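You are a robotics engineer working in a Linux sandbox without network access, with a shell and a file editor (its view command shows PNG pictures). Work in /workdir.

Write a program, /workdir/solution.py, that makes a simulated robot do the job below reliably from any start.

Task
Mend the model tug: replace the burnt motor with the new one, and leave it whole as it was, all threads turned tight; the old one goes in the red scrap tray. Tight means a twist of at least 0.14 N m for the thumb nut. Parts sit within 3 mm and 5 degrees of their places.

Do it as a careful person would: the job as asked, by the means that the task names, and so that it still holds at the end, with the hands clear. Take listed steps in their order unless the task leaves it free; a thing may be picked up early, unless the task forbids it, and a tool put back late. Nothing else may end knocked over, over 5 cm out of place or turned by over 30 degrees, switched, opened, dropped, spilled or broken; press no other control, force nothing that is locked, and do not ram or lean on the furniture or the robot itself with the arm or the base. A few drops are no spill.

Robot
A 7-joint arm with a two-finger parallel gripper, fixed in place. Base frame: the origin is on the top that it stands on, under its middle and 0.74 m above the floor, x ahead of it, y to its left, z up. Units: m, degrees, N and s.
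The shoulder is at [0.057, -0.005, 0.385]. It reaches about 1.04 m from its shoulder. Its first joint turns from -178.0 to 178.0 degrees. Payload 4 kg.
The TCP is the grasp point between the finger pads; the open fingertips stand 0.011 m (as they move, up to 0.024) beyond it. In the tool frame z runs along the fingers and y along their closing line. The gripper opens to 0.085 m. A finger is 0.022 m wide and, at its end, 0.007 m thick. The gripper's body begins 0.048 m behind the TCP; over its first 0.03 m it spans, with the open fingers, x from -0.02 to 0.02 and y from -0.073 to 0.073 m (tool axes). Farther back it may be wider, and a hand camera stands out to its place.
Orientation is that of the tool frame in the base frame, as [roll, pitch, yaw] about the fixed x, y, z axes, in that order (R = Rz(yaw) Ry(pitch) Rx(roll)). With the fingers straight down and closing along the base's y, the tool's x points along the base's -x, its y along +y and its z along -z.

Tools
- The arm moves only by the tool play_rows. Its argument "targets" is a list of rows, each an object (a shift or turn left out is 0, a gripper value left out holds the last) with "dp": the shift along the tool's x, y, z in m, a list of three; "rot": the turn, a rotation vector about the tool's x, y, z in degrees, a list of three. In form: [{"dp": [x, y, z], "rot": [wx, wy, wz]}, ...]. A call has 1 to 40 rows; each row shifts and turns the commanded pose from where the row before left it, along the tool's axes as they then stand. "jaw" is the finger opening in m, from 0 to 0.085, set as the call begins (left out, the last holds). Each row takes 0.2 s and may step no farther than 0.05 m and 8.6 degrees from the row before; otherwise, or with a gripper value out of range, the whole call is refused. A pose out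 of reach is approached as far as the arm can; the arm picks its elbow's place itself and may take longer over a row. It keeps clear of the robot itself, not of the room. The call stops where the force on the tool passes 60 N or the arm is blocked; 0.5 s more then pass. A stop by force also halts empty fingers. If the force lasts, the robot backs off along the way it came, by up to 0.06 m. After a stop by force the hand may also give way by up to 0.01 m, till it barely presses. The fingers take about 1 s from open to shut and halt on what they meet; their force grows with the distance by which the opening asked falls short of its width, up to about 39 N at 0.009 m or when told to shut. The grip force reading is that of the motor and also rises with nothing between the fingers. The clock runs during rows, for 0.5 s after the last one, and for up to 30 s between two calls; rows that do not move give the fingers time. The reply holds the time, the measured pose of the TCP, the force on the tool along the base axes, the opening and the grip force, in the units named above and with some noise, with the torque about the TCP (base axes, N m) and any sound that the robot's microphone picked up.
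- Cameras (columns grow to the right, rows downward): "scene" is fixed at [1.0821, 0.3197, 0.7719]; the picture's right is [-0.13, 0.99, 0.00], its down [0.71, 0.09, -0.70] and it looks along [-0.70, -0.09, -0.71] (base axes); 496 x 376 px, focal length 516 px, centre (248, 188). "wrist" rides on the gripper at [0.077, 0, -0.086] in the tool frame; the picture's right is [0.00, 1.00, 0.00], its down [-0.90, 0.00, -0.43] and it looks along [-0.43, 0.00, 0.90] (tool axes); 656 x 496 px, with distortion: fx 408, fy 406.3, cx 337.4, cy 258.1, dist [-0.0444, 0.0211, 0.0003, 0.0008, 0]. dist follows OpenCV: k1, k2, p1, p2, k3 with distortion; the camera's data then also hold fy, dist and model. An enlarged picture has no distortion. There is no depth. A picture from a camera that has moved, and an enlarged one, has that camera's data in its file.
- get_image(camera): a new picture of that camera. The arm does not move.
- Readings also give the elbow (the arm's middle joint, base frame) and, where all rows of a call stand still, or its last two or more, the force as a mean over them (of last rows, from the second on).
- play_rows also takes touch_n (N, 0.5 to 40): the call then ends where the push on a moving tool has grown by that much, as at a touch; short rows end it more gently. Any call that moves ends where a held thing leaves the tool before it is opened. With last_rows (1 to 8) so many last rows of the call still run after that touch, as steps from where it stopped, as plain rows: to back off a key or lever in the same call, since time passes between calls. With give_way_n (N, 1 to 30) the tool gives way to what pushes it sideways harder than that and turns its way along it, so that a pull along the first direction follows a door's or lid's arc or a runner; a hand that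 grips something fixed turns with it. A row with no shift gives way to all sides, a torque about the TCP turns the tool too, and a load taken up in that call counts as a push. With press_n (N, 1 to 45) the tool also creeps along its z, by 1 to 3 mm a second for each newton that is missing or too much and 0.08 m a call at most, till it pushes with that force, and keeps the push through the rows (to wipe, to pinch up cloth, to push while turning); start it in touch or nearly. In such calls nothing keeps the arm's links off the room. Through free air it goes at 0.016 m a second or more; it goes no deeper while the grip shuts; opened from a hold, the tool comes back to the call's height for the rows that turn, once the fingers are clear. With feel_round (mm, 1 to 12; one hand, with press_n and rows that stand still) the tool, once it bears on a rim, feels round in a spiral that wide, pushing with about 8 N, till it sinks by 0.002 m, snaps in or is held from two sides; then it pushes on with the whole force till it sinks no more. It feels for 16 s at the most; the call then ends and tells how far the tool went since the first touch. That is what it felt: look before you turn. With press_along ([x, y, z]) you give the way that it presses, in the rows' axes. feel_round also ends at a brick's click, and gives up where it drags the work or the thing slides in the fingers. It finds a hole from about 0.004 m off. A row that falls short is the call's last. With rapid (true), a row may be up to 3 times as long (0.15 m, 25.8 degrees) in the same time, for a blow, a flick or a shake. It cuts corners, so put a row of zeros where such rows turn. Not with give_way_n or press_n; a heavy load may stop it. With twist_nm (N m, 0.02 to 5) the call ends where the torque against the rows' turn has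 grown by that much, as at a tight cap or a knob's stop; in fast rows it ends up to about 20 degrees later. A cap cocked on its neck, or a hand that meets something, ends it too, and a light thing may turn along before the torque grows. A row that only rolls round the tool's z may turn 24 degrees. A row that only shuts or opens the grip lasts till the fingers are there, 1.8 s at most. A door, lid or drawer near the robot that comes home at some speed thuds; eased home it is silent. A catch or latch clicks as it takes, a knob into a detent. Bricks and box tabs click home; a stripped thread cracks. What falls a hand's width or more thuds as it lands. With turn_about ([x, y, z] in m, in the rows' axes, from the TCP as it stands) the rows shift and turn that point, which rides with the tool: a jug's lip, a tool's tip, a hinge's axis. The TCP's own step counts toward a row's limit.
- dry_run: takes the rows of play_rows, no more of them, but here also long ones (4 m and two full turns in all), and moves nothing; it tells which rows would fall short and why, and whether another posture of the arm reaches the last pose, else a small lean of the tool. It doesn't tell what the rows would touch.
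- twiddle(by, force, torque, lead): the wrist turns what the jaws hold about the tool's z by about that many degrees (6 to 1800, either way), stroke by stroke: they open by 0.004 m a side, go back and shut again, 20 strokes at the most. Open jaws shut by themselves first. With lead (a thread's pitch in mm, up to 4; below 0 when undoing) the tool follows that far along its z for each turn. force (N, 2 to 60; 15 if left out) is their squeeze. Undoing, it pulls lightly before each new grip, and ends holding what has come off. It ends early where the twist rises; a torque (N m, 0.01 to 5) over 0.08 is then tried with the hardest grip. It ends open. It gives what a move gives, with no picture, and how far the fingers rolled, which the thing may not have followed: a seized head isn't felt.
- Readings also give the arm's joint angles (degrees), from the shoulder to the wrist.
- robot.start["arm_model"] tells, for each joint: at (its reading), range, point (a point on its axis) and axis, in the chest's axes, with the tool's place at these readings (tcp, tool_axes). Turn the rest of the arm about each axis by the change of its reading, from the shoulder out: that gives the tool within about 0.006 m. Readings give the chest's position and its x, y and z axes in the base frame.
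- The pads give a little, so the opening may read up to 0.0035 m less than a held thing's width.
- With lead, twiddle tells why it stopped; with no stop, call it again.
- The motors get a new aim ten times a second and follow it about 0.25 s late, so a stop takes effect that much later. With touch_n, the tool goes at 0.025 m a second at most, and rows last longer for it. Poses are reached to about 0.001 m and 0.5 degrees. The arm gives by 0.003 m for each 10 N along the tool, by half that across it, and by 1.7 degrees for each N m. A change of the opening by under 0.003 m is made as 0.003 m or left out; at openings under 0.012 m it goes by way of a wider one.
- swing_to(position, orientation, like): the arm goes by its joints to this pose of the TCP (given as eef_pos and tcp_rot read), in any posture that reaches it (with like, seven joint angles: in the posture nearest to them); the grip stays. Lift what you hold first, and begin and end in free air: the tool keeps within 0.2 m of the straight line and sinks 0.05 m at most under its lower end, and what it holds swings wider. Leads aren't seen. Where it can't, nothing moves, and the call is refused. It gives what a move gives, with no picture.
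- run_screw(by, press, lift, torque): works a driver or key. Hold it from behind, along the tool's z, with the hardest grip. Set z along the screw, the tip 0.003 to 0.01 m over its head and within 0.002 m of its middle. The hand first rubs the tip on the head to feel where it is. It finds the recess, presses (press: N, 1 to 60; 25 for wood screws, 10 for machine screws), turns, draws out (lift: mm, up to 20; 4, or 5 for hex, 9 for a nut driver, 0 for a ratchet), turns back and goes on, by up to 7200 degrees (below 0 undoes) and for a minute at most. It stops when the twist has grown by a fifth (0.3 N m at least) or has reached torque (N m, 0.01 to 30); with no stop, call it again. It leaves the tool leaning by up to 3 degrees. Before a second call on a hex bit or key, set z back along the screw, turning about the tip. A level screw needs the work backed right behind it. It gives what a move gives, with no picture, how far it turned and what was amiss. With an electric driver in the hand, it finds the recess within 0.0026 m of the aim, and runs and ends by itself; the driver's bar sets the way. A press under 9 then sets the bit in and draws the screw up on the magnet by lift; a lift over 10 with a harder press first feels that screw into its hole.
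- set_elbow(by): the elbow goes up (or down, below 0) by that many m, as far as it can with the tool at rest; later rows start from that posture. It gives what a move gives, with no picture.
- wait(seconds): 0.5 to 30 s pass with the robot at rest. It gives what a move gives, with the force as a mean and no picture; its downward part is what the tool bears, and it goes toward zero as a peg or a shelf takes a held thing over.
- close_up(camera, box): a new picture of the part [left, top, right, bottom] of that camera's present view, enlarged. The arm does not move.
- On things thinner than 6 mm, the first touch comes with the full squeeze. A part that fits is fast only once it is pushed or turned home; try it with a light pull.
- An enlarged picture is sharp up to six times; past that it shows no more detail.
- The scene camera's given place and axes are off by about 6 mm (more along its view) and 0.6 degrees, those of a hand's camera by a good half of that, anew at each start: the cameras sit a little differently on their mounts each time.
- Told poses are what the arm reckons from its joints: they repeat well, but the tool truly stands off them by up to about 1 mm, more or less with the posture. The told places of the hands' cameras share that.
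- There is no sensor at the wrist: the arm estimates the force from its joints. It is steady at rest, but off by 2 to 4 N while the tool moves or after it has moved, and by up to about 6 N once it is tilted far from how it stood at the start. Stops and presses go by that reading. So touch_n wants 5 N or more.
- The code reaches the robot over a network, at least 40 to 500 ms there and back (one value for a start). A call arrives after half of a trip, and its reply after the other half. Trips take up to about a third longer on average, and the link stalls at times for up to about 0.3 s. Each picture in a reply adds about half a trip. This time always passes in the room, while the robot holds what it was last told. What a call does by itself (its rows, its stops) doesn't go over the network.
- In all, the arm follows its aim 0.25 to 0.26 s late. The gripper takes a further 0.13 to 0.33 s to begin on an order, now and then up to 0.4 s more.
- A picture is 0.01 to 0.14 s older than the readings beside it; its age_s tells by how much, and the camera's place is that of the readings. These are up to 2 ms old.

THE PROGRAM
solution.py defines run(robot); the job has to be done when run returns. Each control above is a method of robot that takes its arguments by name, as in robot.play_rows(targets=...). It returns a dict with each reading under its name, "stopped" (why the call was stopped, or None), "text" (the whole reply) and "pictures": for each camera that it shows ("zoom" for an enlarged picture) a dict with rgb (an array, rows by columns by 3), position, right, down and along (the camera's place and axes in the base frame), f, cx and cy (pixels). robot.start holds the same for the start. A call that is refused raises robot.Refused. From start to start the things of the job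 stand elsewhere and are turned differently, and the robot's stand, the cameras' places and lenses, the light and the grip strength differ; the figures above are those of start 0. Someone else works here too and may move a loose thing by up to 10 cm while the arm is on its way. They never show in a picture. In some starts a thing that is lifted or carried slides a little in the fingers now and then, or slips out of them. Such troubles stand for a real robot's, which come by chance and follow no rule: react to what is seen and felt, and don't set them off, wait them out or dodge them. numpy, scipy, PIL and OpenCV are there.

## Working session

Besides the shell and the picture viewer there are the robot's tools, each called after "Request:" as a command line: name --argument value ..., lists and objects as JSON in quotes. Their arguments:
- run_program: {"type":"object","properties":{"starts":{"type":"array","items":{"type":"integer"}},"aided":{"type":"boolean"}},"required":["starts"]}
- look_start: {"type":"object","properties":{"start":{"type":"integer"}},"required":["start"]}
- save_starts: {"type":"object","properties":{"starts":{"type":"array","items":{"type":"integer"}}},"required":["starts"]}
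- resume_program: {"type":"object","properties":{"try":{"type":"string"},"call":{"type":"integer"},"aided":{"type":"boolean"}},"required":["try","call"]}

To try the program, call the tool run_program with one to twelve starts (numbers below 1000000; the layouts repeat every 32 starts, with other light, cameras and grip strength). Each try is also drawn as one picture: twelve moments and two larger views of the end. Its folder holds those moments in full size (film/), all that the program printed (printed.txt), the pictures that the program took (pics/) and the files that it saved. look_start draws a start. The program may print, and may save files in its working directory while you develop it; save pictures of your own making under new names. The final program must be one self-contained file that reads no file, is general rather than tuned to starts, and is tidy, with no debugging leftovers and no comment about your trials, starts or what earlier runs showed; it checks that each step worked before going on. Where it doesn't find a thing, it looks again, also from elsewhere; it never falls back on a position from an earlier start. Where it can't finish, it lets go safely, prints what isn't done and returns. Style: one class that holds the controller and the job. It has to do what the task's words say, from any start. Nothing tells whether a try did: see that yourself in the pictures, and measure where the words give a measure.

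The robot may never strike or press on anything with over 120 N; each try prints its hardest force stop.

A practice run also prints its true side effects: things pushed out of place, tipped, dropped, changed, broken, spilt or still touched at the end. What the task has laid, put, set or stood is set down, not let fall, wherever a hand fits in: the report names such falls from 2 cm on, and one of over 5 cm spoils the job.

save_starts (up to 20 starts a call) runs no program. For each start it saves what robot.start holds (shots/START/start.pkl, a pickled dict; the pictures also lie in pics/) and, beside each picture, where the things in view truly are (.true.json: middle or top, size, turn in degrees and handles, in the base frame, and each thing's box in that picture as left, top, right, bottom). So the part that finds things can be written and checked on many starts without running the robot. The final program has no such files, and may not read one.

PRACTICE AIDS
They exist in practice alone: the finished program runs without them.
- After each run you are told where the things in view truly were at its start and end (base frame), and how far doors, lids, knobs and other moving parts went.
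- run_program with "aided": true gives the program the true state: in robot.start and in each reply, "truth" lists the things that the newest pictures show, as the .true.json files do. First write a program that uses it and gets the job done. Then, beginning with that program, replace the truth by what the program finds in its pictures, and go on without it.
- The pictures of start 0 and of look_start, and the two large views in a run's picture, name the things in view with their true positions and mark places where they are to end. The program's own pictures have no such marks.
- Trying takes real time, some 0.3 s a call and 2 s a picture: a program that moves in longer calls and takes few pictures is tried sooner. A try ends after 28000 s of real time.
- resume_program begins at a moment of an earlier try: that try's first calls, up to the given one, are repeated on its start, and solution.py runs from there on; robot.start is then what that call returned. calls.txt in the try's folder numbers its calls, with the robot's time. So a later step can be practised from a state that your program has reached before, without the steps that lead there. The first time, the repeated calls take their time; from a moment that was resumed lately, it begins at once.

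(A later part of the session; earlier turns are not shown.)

```bash
cd /workdir && cp solution.py final_067.py && cat tools/inside.py && python tools/inside.py 067; ls runs/067_start1040/pics | wc -l; head -5 runs/067_start1040/calls.txt | cut -c1-250
```

```text
import sys; RUN=sys.argv[1]; sys.argv=sys.argv[:1]
exec(open('/workdir/dev/mock.py').read())
# inside.py run : per start, the bed just before the clamp goes back and the last clear look at clamp and nuts
tiles=[]
for d in sorted(glob.glob(f'/workdir/runs/{RUN}_*')):
    s=int(d.split('start')[1]); H=at_height(layout(s%32)['deckhouse'],0); seq=[]
    for f in sorted(glob.glob(d+'/pics/*wrist.json'),key=lambda f:int(f.split('/')[-1].split('_')[0])):
        c=json.load(open(f)); M=np.array([c['right'],c['down'],c['along']])
        def pr(p):
            q=(carry(H,np.array(p,float))-c['position'])@M.T; return q[...,:2]/q[...,2:]*c['f']+(c['cx'],c['cy']),q[...,2]
        u,z=pr([0,0,.1]); ends=pr([[.055,.015,.11],[-.055,-.015,.11]])[0]
        if not(0.08<z<0.25 and (ends>0).all() and (ends<(656,496)).all()): continue
        im=cv2.imread(f[:-4]+'png'); px=pr([[x,y,.103] for x in (-.02,0,.02) for y in(-.01,0,.01)])[0].astype(int)
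        b,g,r=im[px[:,1],px[:,0]].T.astype(float); blue=(b>1.5*r+8).mean()
        side=pr([[x,y,.075] for x in(-.045,.045) for y in(-.015,0,.015)])[0].astype(int).clip(0,(655,495))
        seq.append(SimpleNamespace(f=f,im=im,u=u,z=z,blue=blue,off=np.linalg.norm((carry(inverse(H),np.array(c['position']))[:2]-(0.077,0)))))
    k=max(i for i,q in enumerate(seq) if q.blue>0.75); last=seq[k]
    while k and not(seq[k].blue==0 and seq[k].off<0.03): k-=1
    for q in (seq[k],last):
        h=int(0.062*408/q.z); c=cv2.resize(cv2.getRectSubPix(q.im,(2*h,2*h),tuple(map(float,q.u))),(320,320),interpolation=cv2.INTER_CUBIC)
        cv2.putText(c,'%d #%s'%(s,q.f.split('/')[-1].split('_')[0]),(3,16),0,0.55,(255,0,255),2); tiles.append(c)
while len(tiles)%6: tiles.append(np.zeros_like(tiles[0]))
cv2.imwrite('/workdir/view/a.png',np.vstack([np.hstack(tiles[i:i+6]) for i in range(0,len(tiles),6)]))
284
1 0.0 s get_image
2 4.7 s play_rows
3 10.1 s play_rows
4 10.1 s get_image
5 17.5 s play_rows
```

View /workdir/view/a.png

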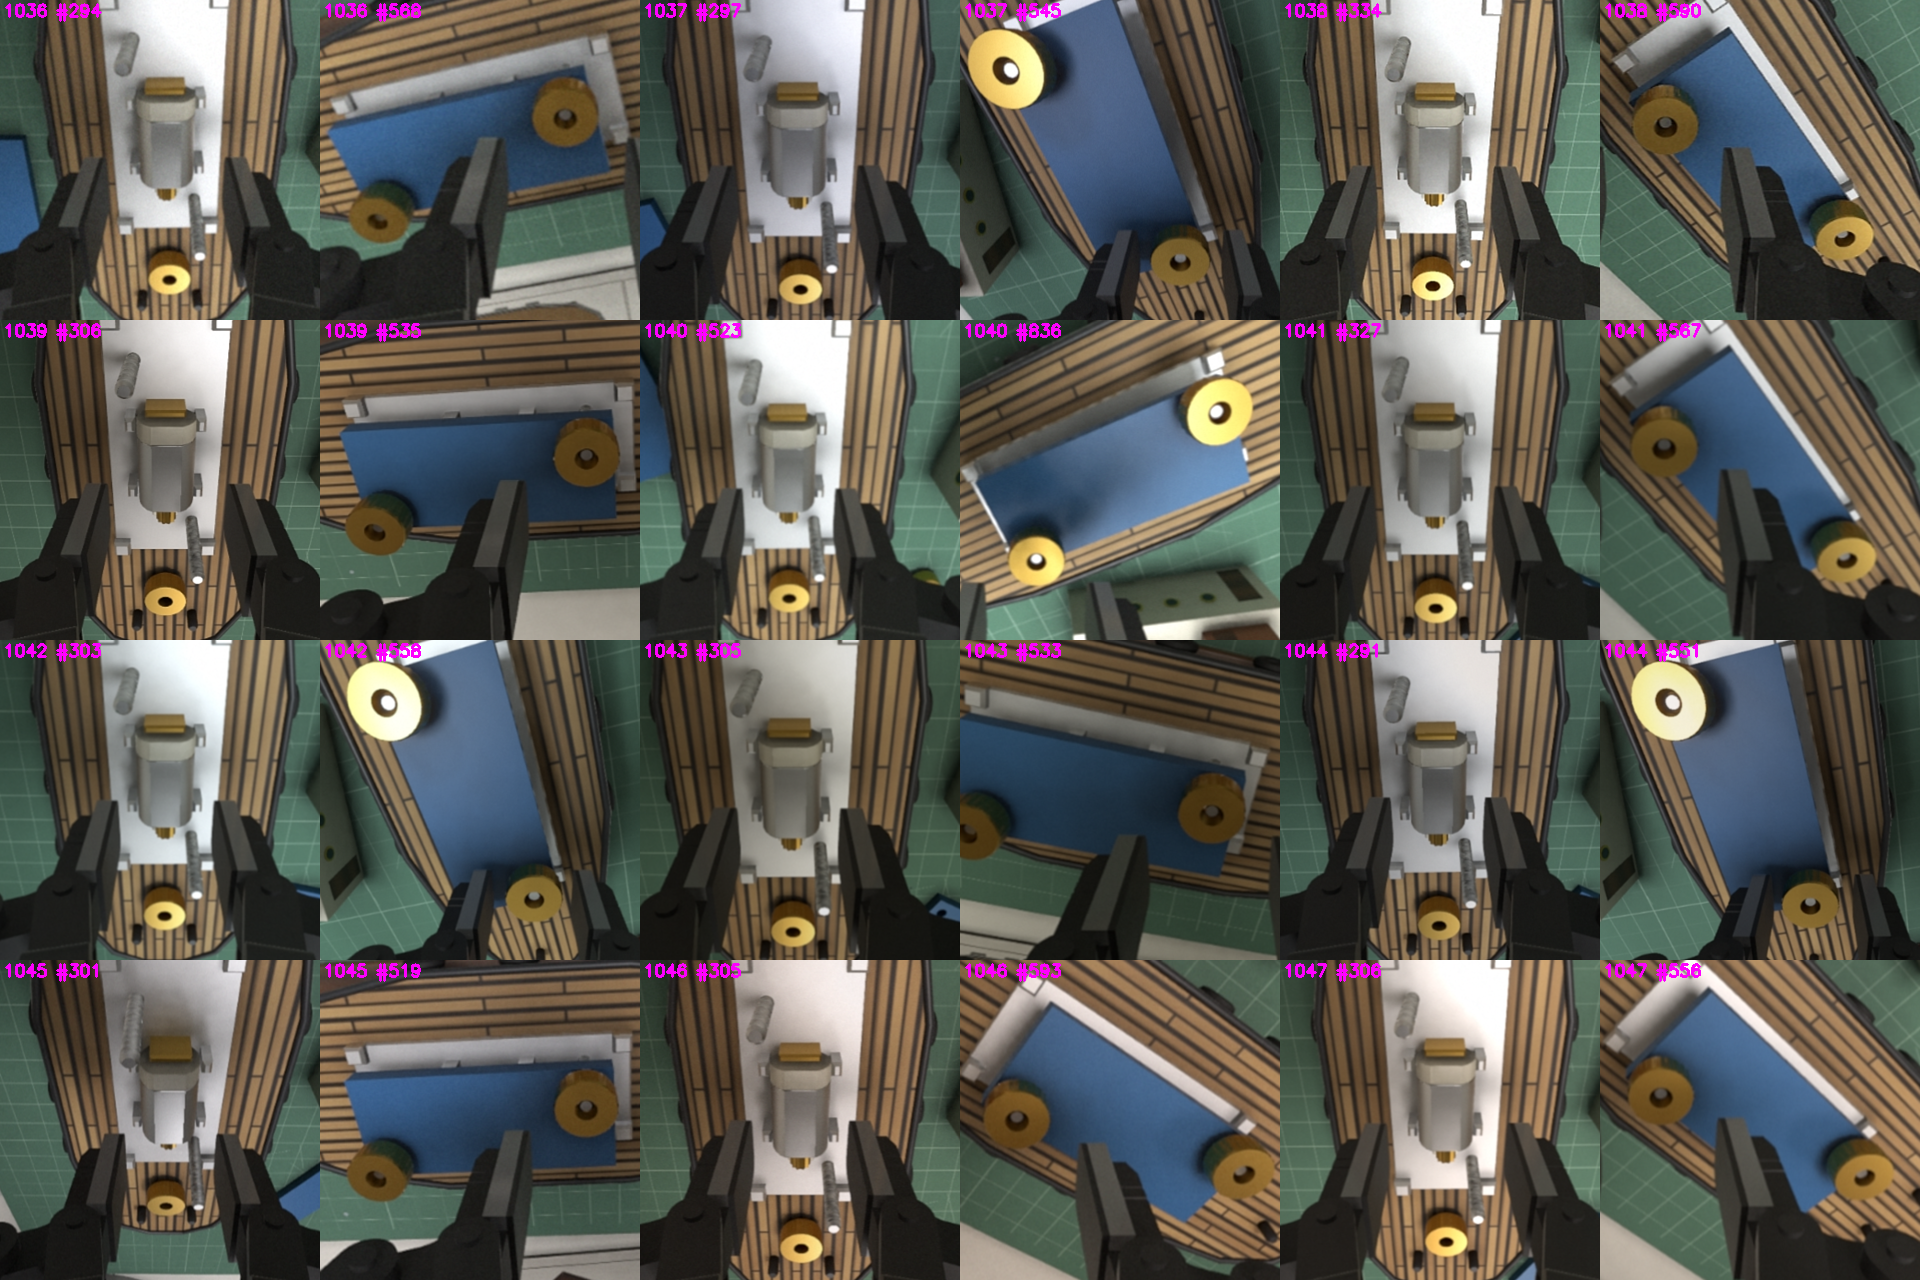

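View /workdir/runs/067_start1040/film.png

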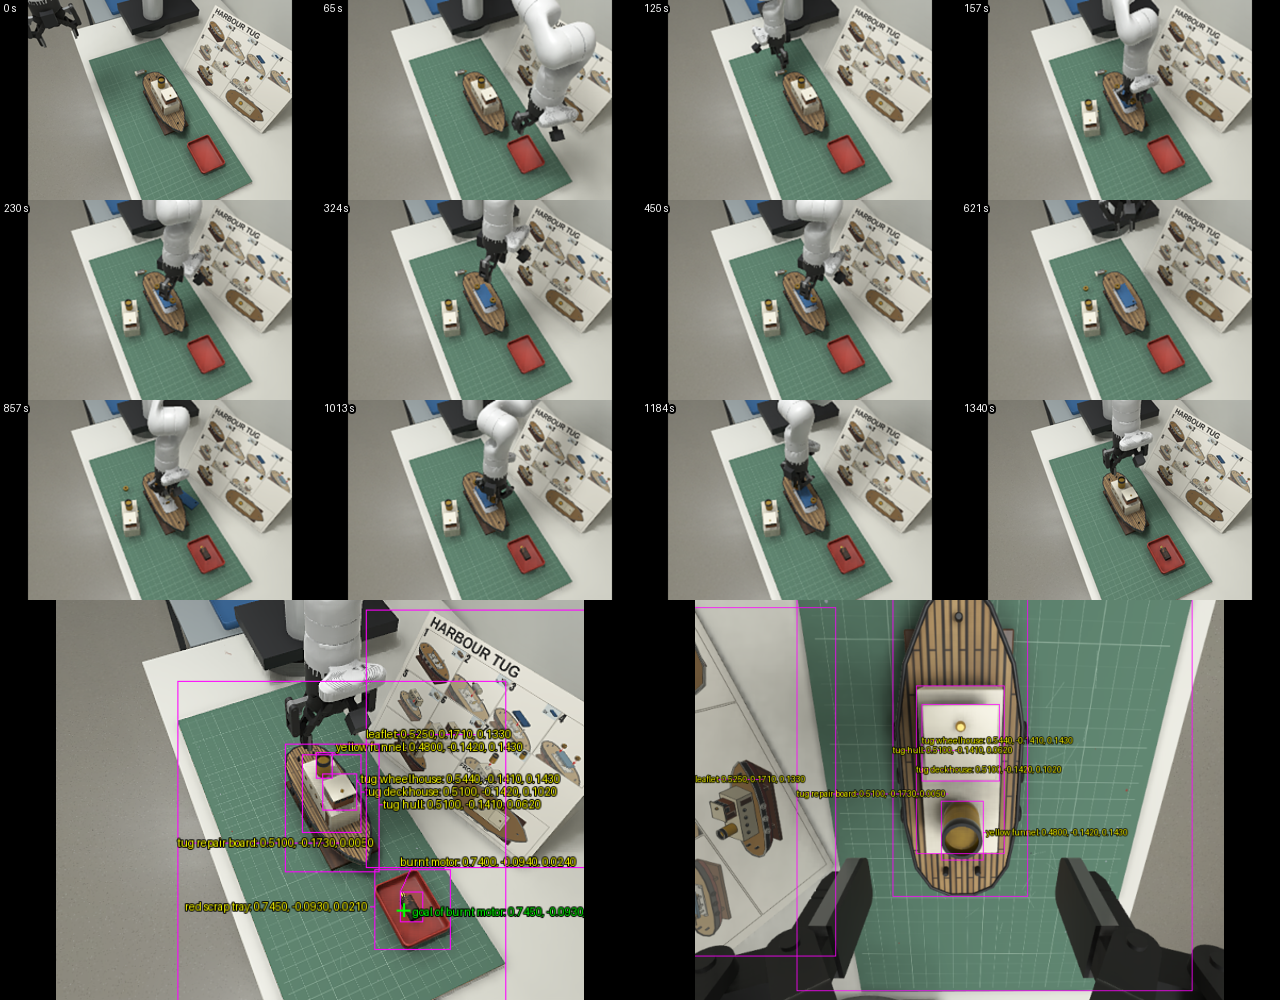

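```bash
cd /workdir && ls && cmp solution.py final_067.py && echo same && wc -l solution.py && ls src tools dev && cat runs/067_start1040/printed.txt
```

```text
cand_067.py
dev
final_051.py
final_067.py
pics
runs
shots
solution.py
src
src_034
src_041
src_045
src_051
src_061
src_065
src_067
start0
tools
view
same
2007 solution.py
dev:
arm.py
base.py
bundle.py
check.py
crop.py
debug.py
dim.pkl
flips0.pkl
flips1.pkl
geo.py
kin.py
lib.py
mk1025.py
mkset.py
mock.py
models.py
mounts.pkl
plain.py
sc_1025.py
sc_drag.py
sc_drop.py
sc_elbow.py
sc_house.py
sc_probe.py
sc_pull.py
sc_rolls.py
sc_room.py
sc_setel.py
sc_slips.py
sc_tight.py
sc_toss.py
t_drops.py
t_flip.py
t_flip2.py
t_flips.py
t_flipshow.py
t_house.py
t_kdrops.py
t_kin.py
t_nut.py
t_nut2.py
t_nut3.py
t_nut4.py
t_replay.py
t_seek.py
t_track.py
t_tug.py

src:
a_geometry.py
b_models.py
c_vision.py
d_things.py
e_planning.py
f_robot.py

tools:
build.sh
ed.py
ends.py
grid.py
inside.py
kd.sh
mk.sh
mont.py
show.py
studs.py
tab.py
Trying again: the fore nut is not on its stud.
Trying again: the fore nut is not on its stud.
Trying again: the fore nut does not come up.
Trying again: the fore nut is not on its stud.
Trying again: the fore nut is not on its stud.
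Trying again: the fore nut does not come up.
Trying again: the fore nut is not on its stud.
Trying again: the fore nut slipped out of the fingers.
Trying again: the aft nut has moved.
Trying again: the clamp slipped out of the fingers.
Trying again: the clamp is not where it was.
Trying again: the deckhouse stops 8 mm short of its place.
The tug is mended.
```

```bash
cd /workdir && sed -n 1,420p solution.py
```

```text
"""Replaces the burnt motor of the model tug and closes the tug again.

Every thing is modelled as a few convex prisms.  The same models serve to find
and measure things in the pictures and to plan grips that touch nothing else.
Poses are 4 x 4 matrices in metres; the shapes are written down in millimetres.
"""
from contextlib import suppress
from functools import cache
from itertools import islice, product
from types import SimpleNamespace

import cv2
import numpy as np
from numpy.linalg import inv as inverse
from scipy.optimize import least_squares
from scipy.spatial.transform import Rotation

MM = 0.001
UP = np.array([0.0, 0.0, 1.0])

# For each tint: log(red / green) and log(blue / green) against the mat's, their tolerance, the range of
# log brightness against the mat's, and the way in RGB in which it stands out from what is around it.
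TINTS = {
    "mat": (0.0, 0.0, 0.10, -1.2, 0.8, (0, 0, 0)),
    "white": (0.29, 0.07, 0.11, -0.75, 3.0, (1, 1, 2)),
    "steel": (0.29, 0.07, 0.14, -5.0, 3.0, (0, 0, 0)),
    "dark": (0.35, 0.06, 0.16, -5.0, -0.35, (-1, -1, -1)),
    "wood": (0.47, -0.13, 0.13, -1.2, 0.8, (0, 0, 0)),
    "brown": (0.64, -0.02, 0.16, -1.8, 0.4, (0, 0, 0)),
    "yellow": (0.50, -0.66, 0.23, -1.3, 1.2, (1, 0, -1)),
    "brass": (0.46, -0.54, 0.19, -1.3, 3.0, (1, 0, -1)),
    "polished": (0.40, -0.54, 0.35, -2.5, 3.0, (0, 0, 0)),
    "blue": (-0.10, 0.45, 0.17, -1.5, 1.0, (-1, 0, 1)),
    "red": (0.90, 0.09, 0.22, -1.8, 0.6, (1, -1, 0)),
}


# ---------------------------------------------------------------- poses

def pose(x=0.0, y=0.0, z=0.0, roll=0.0, pitch=0.0, yaw=0.0):
    result = np.eye(4)
    result[:3, :3] = Rotation.from_euler("xyz", [roll, pitch, yaw], degrees=True).as_matrix()
    result[:3, 3] = x, y, z
    return result


def nudge(step):
    """Pose from a shift (m) and a rotation vector (rad)."""
    result = np.eye(4)
    result[:3, :3] = cv2.Rodrigues(np.array(step[3:], float))[0]
    result[:3, 3] = step[:3]
    return result


def carry(at, points):
    return points @ at[:3, :3].T + at[:3, 3]


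def shifted(at, shift):
    result = at.copy()
    result[:3, 3] += shift
    return result


def raised(at, height):
    return shifted(at, UP * height)


def at_height(at, height):
    return raised(at, height - at[2, 3])


def spun(at, turn):
    """The pose turned on the spot, about the fixed axes."""
    return shifted(turn @ shifted(at, -at[:3, 3]), at[:3, 3])


def turned(at, angle):
    return spun(at, pose(yaw=angle))


def leant(old, new):
    """The least turn that takes one direction to another."""
    return nudge(np.r_[0, 0, 0, unit(np.cross(old, new)) * np.arccos(np.clip(old @ new, -1, 1))])


def lean(at):
    """Angle of a pose's z axis from straight up."""
    return np.degrees(np.arccos(np.clip(at[2, 2], -1, 1)))


def bearing(points):
    return np.degrees(np.arctan2(points[..., 1], points[..., 0]))


def distance(a, b):
    return np.linalg.norm(a[:3, 3] - b[:3, 3])


def turn_between(a, b):
    return np.degrees(Rotation.from_matrix(a[:3, :3].T @ b[:3, :3]).magnitude())


def wrap(angle):
    return (angle + 180.0) % 360.0 - 180.0


def unit(vectors):
    return vectors / (np.linalg.norm(vectors, axis=-1, keepdims=True) + 1e-12)


def ranked(guesses):
    """Some (likeness, pose) pairs, the best first."""
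    return sorted(guesses, key=lambda guess: -guess[0])


def best(guesses):
    return (ranked(guesses) or [(0.0, None)])[0]


# ---------------------------------------------------------------- solids

def prism(outline, low, high, tint=None, sides=None, at=np.eye(4), seen=True):
    """Convex outline (counter-clockwise, mm) drawn out along z.

    tint is the colour of the two ends and sides that of the wall ("" where it
    mirrors its surroundings).  Unless seen, its edges are not looked for.
    """
    outline = np.array(outline, float) * MM
    count = len(outline)
    rings = [carry(at, np.c_[outline, np.full(count, z * MM)]) for z in (low, high)]
    up = at[:3, 2]
    walls = unit(np.cross(np.roll(rings[0], -1, 0) - rings[0], up))
    faces = [(np.array([rings[0][i - 1], rings[0][i], rings[1][i], rings[1][i - 1]]), walls[i - 1],
              tint if sides is None else sides) for i in range(count)]
    bottom, top = (rings[0], -up, tint), (rings[1], up, tint)
    edges = []
    for i in range(count):
        edges += [(rings[0][i - 1], rings[0][i], faces[i], bottom), (rings[1][i - 1], rings[1][i], faces[i], top),
                  (rings[0][i - 1], rings[1][i - 1], faces[i], faces[i - 1])]
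    return SimpleNamespace(edges=edges, faces=faces + [bottom, top], seen=seen, corners=np.vstack(rings))


def rectangle(x0, x1, y0, y1):
    (x0, x1), (y0, y1) = sorted((x0, x1)), sorted((y0, y1))
    return [(x0, y0), (x1, y0), (x1, y1), (x0, y1)]


def box(x0, x1, y0, y1, *args, **options):
    return prism(rectangle(x0, x1, y0, y1), *args, **options)


def circle(radius, x=0.0, y=0.0, corners=24):
    angles = np.arange(corners) * 2 * np.pi / corners
    return np.c_[x + radius * np.cos(angles), y + radius * np.sin(angles)]


def rod(a, b, radius, tint):
    a, b = np.array(a, float), np.array(b, float)
    at = pose(*a * MM, 0, 90, np.degrees(np.arctan2(b[1] - a[1], b[0] - a[0])))
    solid = prism(circle(radius, corners=14), 0, np.linalg.norm(b - a), tint, at=at)
    solid.edges = solid.edges[2::3]
    return solid


def mark(outline, height, at, tint=None):
    """A patch or a hollow on a face at this height; its rim is seen like a low ridge, from one side only."""
    solid = prism(outline, height - 0.5, height + 0.1, tint, "", at=at)
    solid.edges = [(a, b, *[(None, unit(top[1] + slope * wall[1]), None) for slope in (0.3, -0.3)])
                   for a, b, wall, top in solid.edges[1::3]]
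    return solid


def spread(corners, normal, spacing):
    """Points that cover a convex face evenly."""
    middle = corners.mean(0)
    u = unit(corners[1] - corners[0])
    axes = np.array([u, np.cross(normal, u)])
    flat = (corners - middle) @ axes.T
    lines = []
    for low, high in zip(flat.min(0), flat.max(0)):
        count = max(1, round((high - low) / spacing))
        lines.append(low + (np.arange(count) + 0.5) * (high - low) / count)
    grid = np.array(list(product(*lines)))
    inside = [cv2.pointPolygonTest(flat.astype(np.float32), tuple(p), False) >= 0 for p in grid]
    return middle + grid[inside] @ axes


def shape(solids, spacing):
    """Gathers solids into planes, points along their edges and points on their skin."""
    planes, first, rim, skin, outer = [], [], [], [], []
    for solid in solids:
        first.append(len(planes))
        planes += [np.r_[normal, -normal @ corners[0]] for corners, normal, _ in solid.faces]
        outer.append(solid.corners)
        for a, b, left, right in solid.edges:
            length = np.linalg.norm(b - a)
            count = max(1, round(length / (spacing * MM)))
            points = a + np.outer((np.arange(count) + 0.5) / count, b - a)
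            outer.append(points)
            if solid.seen:
                weight = min(1.0, length / (spacing * MM))
                keys = [TINTS[face[2]][5] if face[2] else (0, 0, 0) for face in (left, right)]
                rim += [np.r_[p, unit(b - a), left[1], right[1], weight, keys[0], keys[1]] for p in points]
        for corners, normal, tint in solid.faces:
            if tint:
                skin += [(p, normal, tint) for p in spread(corners, normal, 2 * spacing * MM)]
    rim = np.array(rim).reshape(-1, 19)
    outer = np.vstack(outer)
    return SimpleNamespace(
        planes=np.array(planes), first=np.array(first), outer=outer,
        low=outer.min(0), high=outer.max(0), corners=[solid.corners for solid in solids],
        rim=rim[:, :3], along=rim[:, 3:6], left=rim[:, 6:9], right=rim[:, 9:12], weight=rim[:, 12],
        left_key=rim[:, 13:16], right_key=rim[:, 16:19],
        sharp=(rim[:, 6:9] * rim[:, 9:12]).sum(1) < 0.85,
        skin=np.array([s[0] for s in skin]).reshape(-1, 3),
        outward=np.array([s[1] for s in skin]).reshape(-1, 3),
        tints=np.array([list(TINTS).index(s[2]) for s in skin], int))


def clearance(points, form, at):
    """Rough distance of each point from a shape; below zero inside it."""
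    heights = carry(inverse(at), points) @ form.planes[:, :3].T + form.planes[:, 3]
    return np.maximum.reduceat(heights, form.first, 1).min(1)


def hidden(points, eye, form, at, swell):
    """Tells for each point whether a shape, swollen by so much, hides it from the eye."""
    back = inverse(at)
    near = carry(back, points) @ form.planes[:, :3].T + form.planes[:, 3] - swell
    far = form.planes[:, :3] @ carry(back, eye) + form.planes[:, 3] - swell
    cross = near / np.where(near == far, 1e-12, near - far)
    enter = np.where(near > 0, np.where(far < 0, cross, 2.0), 0.0)
    leave = np.where((near <= 0) & (far > 0), cross, 1.0)
    return (np.maximum.reduceat(enter, form.first, 1)
            < np.minimum.reduceat(leave, form.first, 1)).any(1)


def gap(form, at, other, other_at, limit):
    """Rough distance between two shapes, where it is less than limit."""
    for a, a_at, b, b_at in ((form, at, other, other_at), (other, other_at, form, at)):
        points = carry(inverse(b_at) @ a_at, a.outer)
        near = points[((points > b.low - limit) & (points < b.high + limit)).all(1)]
        if len(near):
            limit = min(limit, clearance(near, b, np.eye(4)).min())
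            if limit <= 0:
                break
    return limit


def resting(form, at, level):
    """The pose moved up or down till the shape's lowest point is at a level."""
    return raised(at, level - carry(at, form.outer)[:, 2].min())


# ---------------------------------------------------------------- the things

MAT_TOP, DECK_TOP, TRAY_FLOOR = 0.010, 0.072, 0.014
STUDS = {"fore nut": (40, 13), "aft nut": (-40, -13)}
SIGNS = list(product((1, -1), repeat=2))
ALONG_X = pose(roll=90, yaw=90)


def hull_solids():
    """The hull on its stand; the origin is on the table under the motor, x points to the bow."""
    port = [(-145, 12), (-135, 32), (-110, 46), (-60, 53), (30, 53), (80, 43), (120, 24), (145, 3)]
    deck = [(x, -y) for x, y in port] + port[::-1]
    plain = {"seen": False}
    return ([prism(deck, 45, 71.9, "wood", "", **plain), prism(np.multiply(deck, 0.8), 20, 45, **plain),
             box(-88, 88, -42, 42, 10, 22, **plain), box(-59.4, 59.4, -25, 25, 72, 75, "white", ""),
             box(20.4, 23.4, -8, 8, 75, 87.5, **plain), box(-34, -21, -7, 7, 75, 79, **plain)]
            + [rod((*a, 72.1), (*b, 72.1), 1.9, "dark") for a, b in zip(deck, deck[1:] + deck[:1])]
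            + [box(52 * s, 60 * s, 18 * t, 25.5 * t, 75, 82, **plain) for s, t in SIGNS]
            + [box(13 * s, 19 * s, 12.5 * t, 16.4 * t, 75, 86.5, **plain) for s, t in SIGNS]
            + [prism(circle(3, x, y, 8), 75, 114, **plain) for x, y in STUDS.values()]
            + [prism(circle(3, x, y, 8), 72, 85, **plain) for x, y in ((113, 0), (-112, 16), (-112, -16))])


def deckhouse_solids(at=np.eye(4)):
    """The walls, the open underside, the doors and the pegs for the funnel and the wheelhouse."""
    return [box(-63.4, 63.4, -28.9, 28.9, -25.5, 25, "white", at=at),
            mark(rectangle(-60.4, 60.4, -25.9, 25.9), 25.5, at @ pose(roll=180), "white"),
            *[mark(rectangle(40.3, 55.3, -25 * s, 12 * s), 28.9, at @ pose(roll=90 * s)) for s in (1, -1)],
            prism(circle(8.1, -30, 0, 16), 25, 34.5, at=at), box(21.3, 45.7, -11, 11, 25, 33.5, at=at)]


def wheelhouse_solids(at=np.eye(4)):
    """The roof, the walls, the lamp and the socket."""
    return [box(-22.8, 22.8, -21.8, 21.8, 14.5, 17.2, "white", at=at),
            box(-19.5, 19.5, -19.5, 19.5, -17.5, 14.5, "brown", at=at),
            prism(circle(2.9, 11.2, 0, 10), 17.2, 22.2, "polished", at=at),
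            mark(rectangle(-13, 13, -12, 12), 17.5, at @ pose(roll=180))]


def funnel_solids(at=np.eye(4)):
    """The wall, its black band and the bores at both ends."""
    return [prism(circle(13.4), -20, 12.2, "yellow", at=at), prism(circle(13.7), 12.2, 20, "", "dark", at=at),
            prism(circle(11.3), 0, 20.1, at=at), mark(circle(10), 20, at @ pose(roll=180))]


def motor_solids(cap, can, flats):
    section = np.delete(np.clip(circle(11.85), (-12, -9.8), (12, 9.8)), [5, 6, 7, 17, 18, 19], 0)
    return [prism(section, -20, 12.1, can, at=ALONG_X), prism(section, 12.1, 20, cap, at=ALONG_X),
            prism(circle(4.1, corners=14), -31, -24, "brass", at=ALONG_X),
            box(-19.9, 12, -6.1, 6.1, -9.9, 9.9, flats, "", seen=flats != can)]


def tray_solids():
    corner = circle(8, 50.3, 35.5, 12)[:4]
    rim = list(np.r_[corner, corner[::-1] * (-1, 1), -corner, corner[::-1] * (1, -1)])
    return ([box(-55, 55, -40, 40, 10, 14, "red", seen=False)]
            + [box(55 * s, 58.5 * s, -38, 38, 14, 30, "red", seen=False) for s in (1, -1)]
            + [box(-53, 53, 40 * s, 43.5 * s, 14, 30, "red", seen=False) for s in (1, -1)]
            + [rod((*a, 29.6), (*b, 29.6), 2, "red") for a, b in zip(rim, rim[1:] + rim[:1])])


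def tip_reach(opening):
    """How far the fingertips stand beyond the TCP; they swing forward as they shut."""
    return np.sqrt(0.0575 ** 2 - (opening / 2 - 0.0057) ** 2) - 0.033


@cache
def hand_shapes(opening_mm):
    """The fingers alone and the whole hand with its camera, in the tool frame."""
    w, tip = opening_mm / 2, tip_reach(opening_mm * MM) / MM
    swing = np.arcsin(37 / 57.5) - np.arcsin((w - 5.5) / 57.5) - 0.12
    y, z = 30.6 + 31.7 * np.cos(swing), 31.7 * np.sin(swing) - 83.5
    fingers = []
    for at in (ALONG_X, pose(yaw=180) @ ALONG_X):
        fingers += [box(w, w + 7.3, tip - 38, tip, -11, 11, at=at),
                    prism([(w + 2, tip - 45), (w + 17, tip - 45), (w + 16, tip - 26), (w + 13, tip - 18),
                           (w + 2, tip - 18)], -8, 8, at=at),
                    prism([(w, tip - 58), (w + 31, tip - 58), (w + 31, tip - 47), (w + 15, tip - 38),
                           (w, tip - 38)], -14, 14, at=at),
                    prism([(6, -95), (30, -95), (w + 16, tip - 48), (w, tip - 50)], -20, 20, at=at),
                    prism([(30, -95), (y + 4, z - 9), (y + 8, z), (w + 33, tip - 49), (w + 20, tip - 46)],
                          -14, 14, at=at)]
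    body = [box(-20, 20, -30, 30, -70, -48), box(-38, 38, -43, 43, -160, -70), box(60, 102, -22, 22, -122, -78),
            box(-55, 86, -45, 45, -165, -120), box(-56, -30, -30, 30, -127, -88),
            prism(circle(48, corners=8), -360, -165)]
    return shape(fingers, 8), shape(fingers + body, 8)


def part(solids, spacing, cues, twins=(np.eye(4),), rests=((0, 0),), pinches=(), turns=(np.eye(4),)):
    """A thing with the tints to seek it by, the turns that leave it alike and the ways it can lie.

    A pinch is the closing line (axis of the thing, or None for level and across its x axis), the width there,
    the point between the pads, how far the fingertips may reach past that point (all mm) and its cost.
    turns are those after which only its details tell it apart.
    """
    return SimpleNamespace(form=shape(solids, spacing), cues=cues.split(), pinches=pinches, twins=twins,
                           rests=[pose(0, 0, 0, *rest) for rest in rests], turns=turns)


def motor(cap, can, flats):
    return part(motor_solids(cap, can, flats), 2, cap + " brass", EITHER_FACE, [(0, 0), (90, 0), (0, 90)],
                [(1, 24, (0, 0, 0), (5, 2), 0), (0, 51, (-5.5, 0, 0), (5, 1), 20), (2, 20, (0, 0, 0), (5, 2), 30),
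                 (1, 24, (13, 0, 0), (4,), 35), (1, 24, (-13, 0, 0), (4,), 35), (None, 24, (0, 0, 0), (4,), 32)])


ROUND = [pose(yaw=yaw) for yaw in range(0, 360, 15)]
EITHER_END = [pose(), pose(yaw=180)]
EITHER_FACE = [pose(), pose(roll=180)]
ANY_FACE = [(0, 0), (180, 0), (90, 0), (-90, 0), (0, 90), (0, -90)]
NUT = part([prism(circle(11), -2.7, 7, "polished"), prism(circle(6.75, corners=20), -7, -2.6, "polished"),
            prism(circle(3.85, corners=16), -7.1, 7.1)], 2, "brass", ROUND, [(0, 0), (0, 180), (0, 90), (0, 48)],
           [(1, 21, (0, 0, 2), (6, 3, 0), 0), (2, 14, (0, 0, 0), (5,), 60)])
PARTS = {
    "hull": part(hull_solids(), 5, "wood"),
    "tray": part(tray_solids(), 4, "red", EITHER_END),
    "deckhouse": part(deckhouse_solids(), 4, "white", rests=ANY_FACE, turns=EITHER_END, pinches=[
        (1, 58, (0, 0, 13), (9,), 0), (1, 58, (42, 0, 0), (9,), 30), (1, 58, (-42, 0, 0), (9,), 30),
        (1, 58, (0, 0, 23), (3,), 60), (2, 51, (0, 15, 0), (9,), 30), (2, 51, (0, -15, 0), (9,), 30),
        (2, 51, (-52, 0, 0), (6,), 40), (2, 51, (56, 0, 0), (6,), 40)]),
    "wheelhouse": part(wheelhouse_solids(), 3, "brown", rests=ANY_FACE, turns=ROUND[::6], pinches=[
        (1, 44, (0, 0, 10), (8,), 0), (0, 46, (0, 0, 10), (8,), 0), (2, 40, (0, 0, 2.5), (8,), 30)]),
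    "funnel": part(funnel_solids(), 2.5, "yellow", ROUND, [(0, 0), (0, 180), (0, 90)], [
        (1, 27, (0, 0, 4), (8, 4), 0), (1, 27, (0, 0, -6), (8, 4), 10)]),
    "clamp": part([box(-50, 50, -22, 22, -3.95, 3.95, "blue"),
                   *[prism(circle(3.6, x, y, 16), -4.05, 4.05) for x, y in STUDS.values()]], 3, "blue",
                  EITHER_END, [(0, 0), (180, 0), (90, 0), (0, 90)], [
        (1, 44, (0, 0, 0), (2.5,), 0), (1, 44, (25, 0, 0), (2.5,), 25), (1, 44, (-25, 0, 0), (2.5,), 25),
        (2, 8, (0, 0, 0), (5,), 30)], EITHER_FACE),
    "fore nut": NUT,
    "aft nut": NUT,
    "burnt motor": motor("dark", "dark", "dark"),
    "new motor": motor("white", "", "steel"),
}

# Where each part belongs, on what.
SEATS = {
    "deckhouse": ("hull", pose(z=0.0975)),
    "wheelhouse": ("deckhouse", pose(x=0.034, z=0.043)),
    "funnel": ("deckhouse", pose(x=-0.030, z=0.0455)),
    "clamp": ("hull", pose(z=0.099)),
    "burnt motor": ("hull", pose(z=0.085)),
    "new motor": ("hull", pose(z=0.085)),
    **{nut: ("hull", pose(x * MM, y * MM, 0.110)) for nut, (x, y) in STUDS.items()},
}


def whole_tug(spacing, *more):
    house = SEATS["deckhouse"][1]
    wheelhouse, funnel = (house @ SEATS[name][1] for name in ("wheelhouse", "funnel"))
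    return shape(hull_solids() + deckhouse_solids(house)[:1] + wheelhouse_solids(wheelhouse)[:2]
                 + funnel_solids(funnel)[:3] + list(more), spacing)


# ---------------------------------------------------------------- pictures

def mat_colour(rgb):
    """Log colour of the green mat, by which all tints are judged."""
    logs = np.log(np.maximum(rgb[::4, ::4].reshape(-1, 3), 0) + 6)
    green = logs[(logs[:, 1] - logs[:, 0] > 0.18) & (logs[:, 1] > logs[:, 2]) & (logs[:, 1] > 3.8)]
    return np.median(green, 0) if len(green) > 0.03 * len(logs) else np.array([4.37, 4.67, 4.52])


def tint_likeness(view, colours):
    """How like each tint some colours are, from 0 to 1."""
    red, green, blue = np.moveaxis(np.log(colours + 6) - view.mat.astype(np.float32), -1, 0)
```

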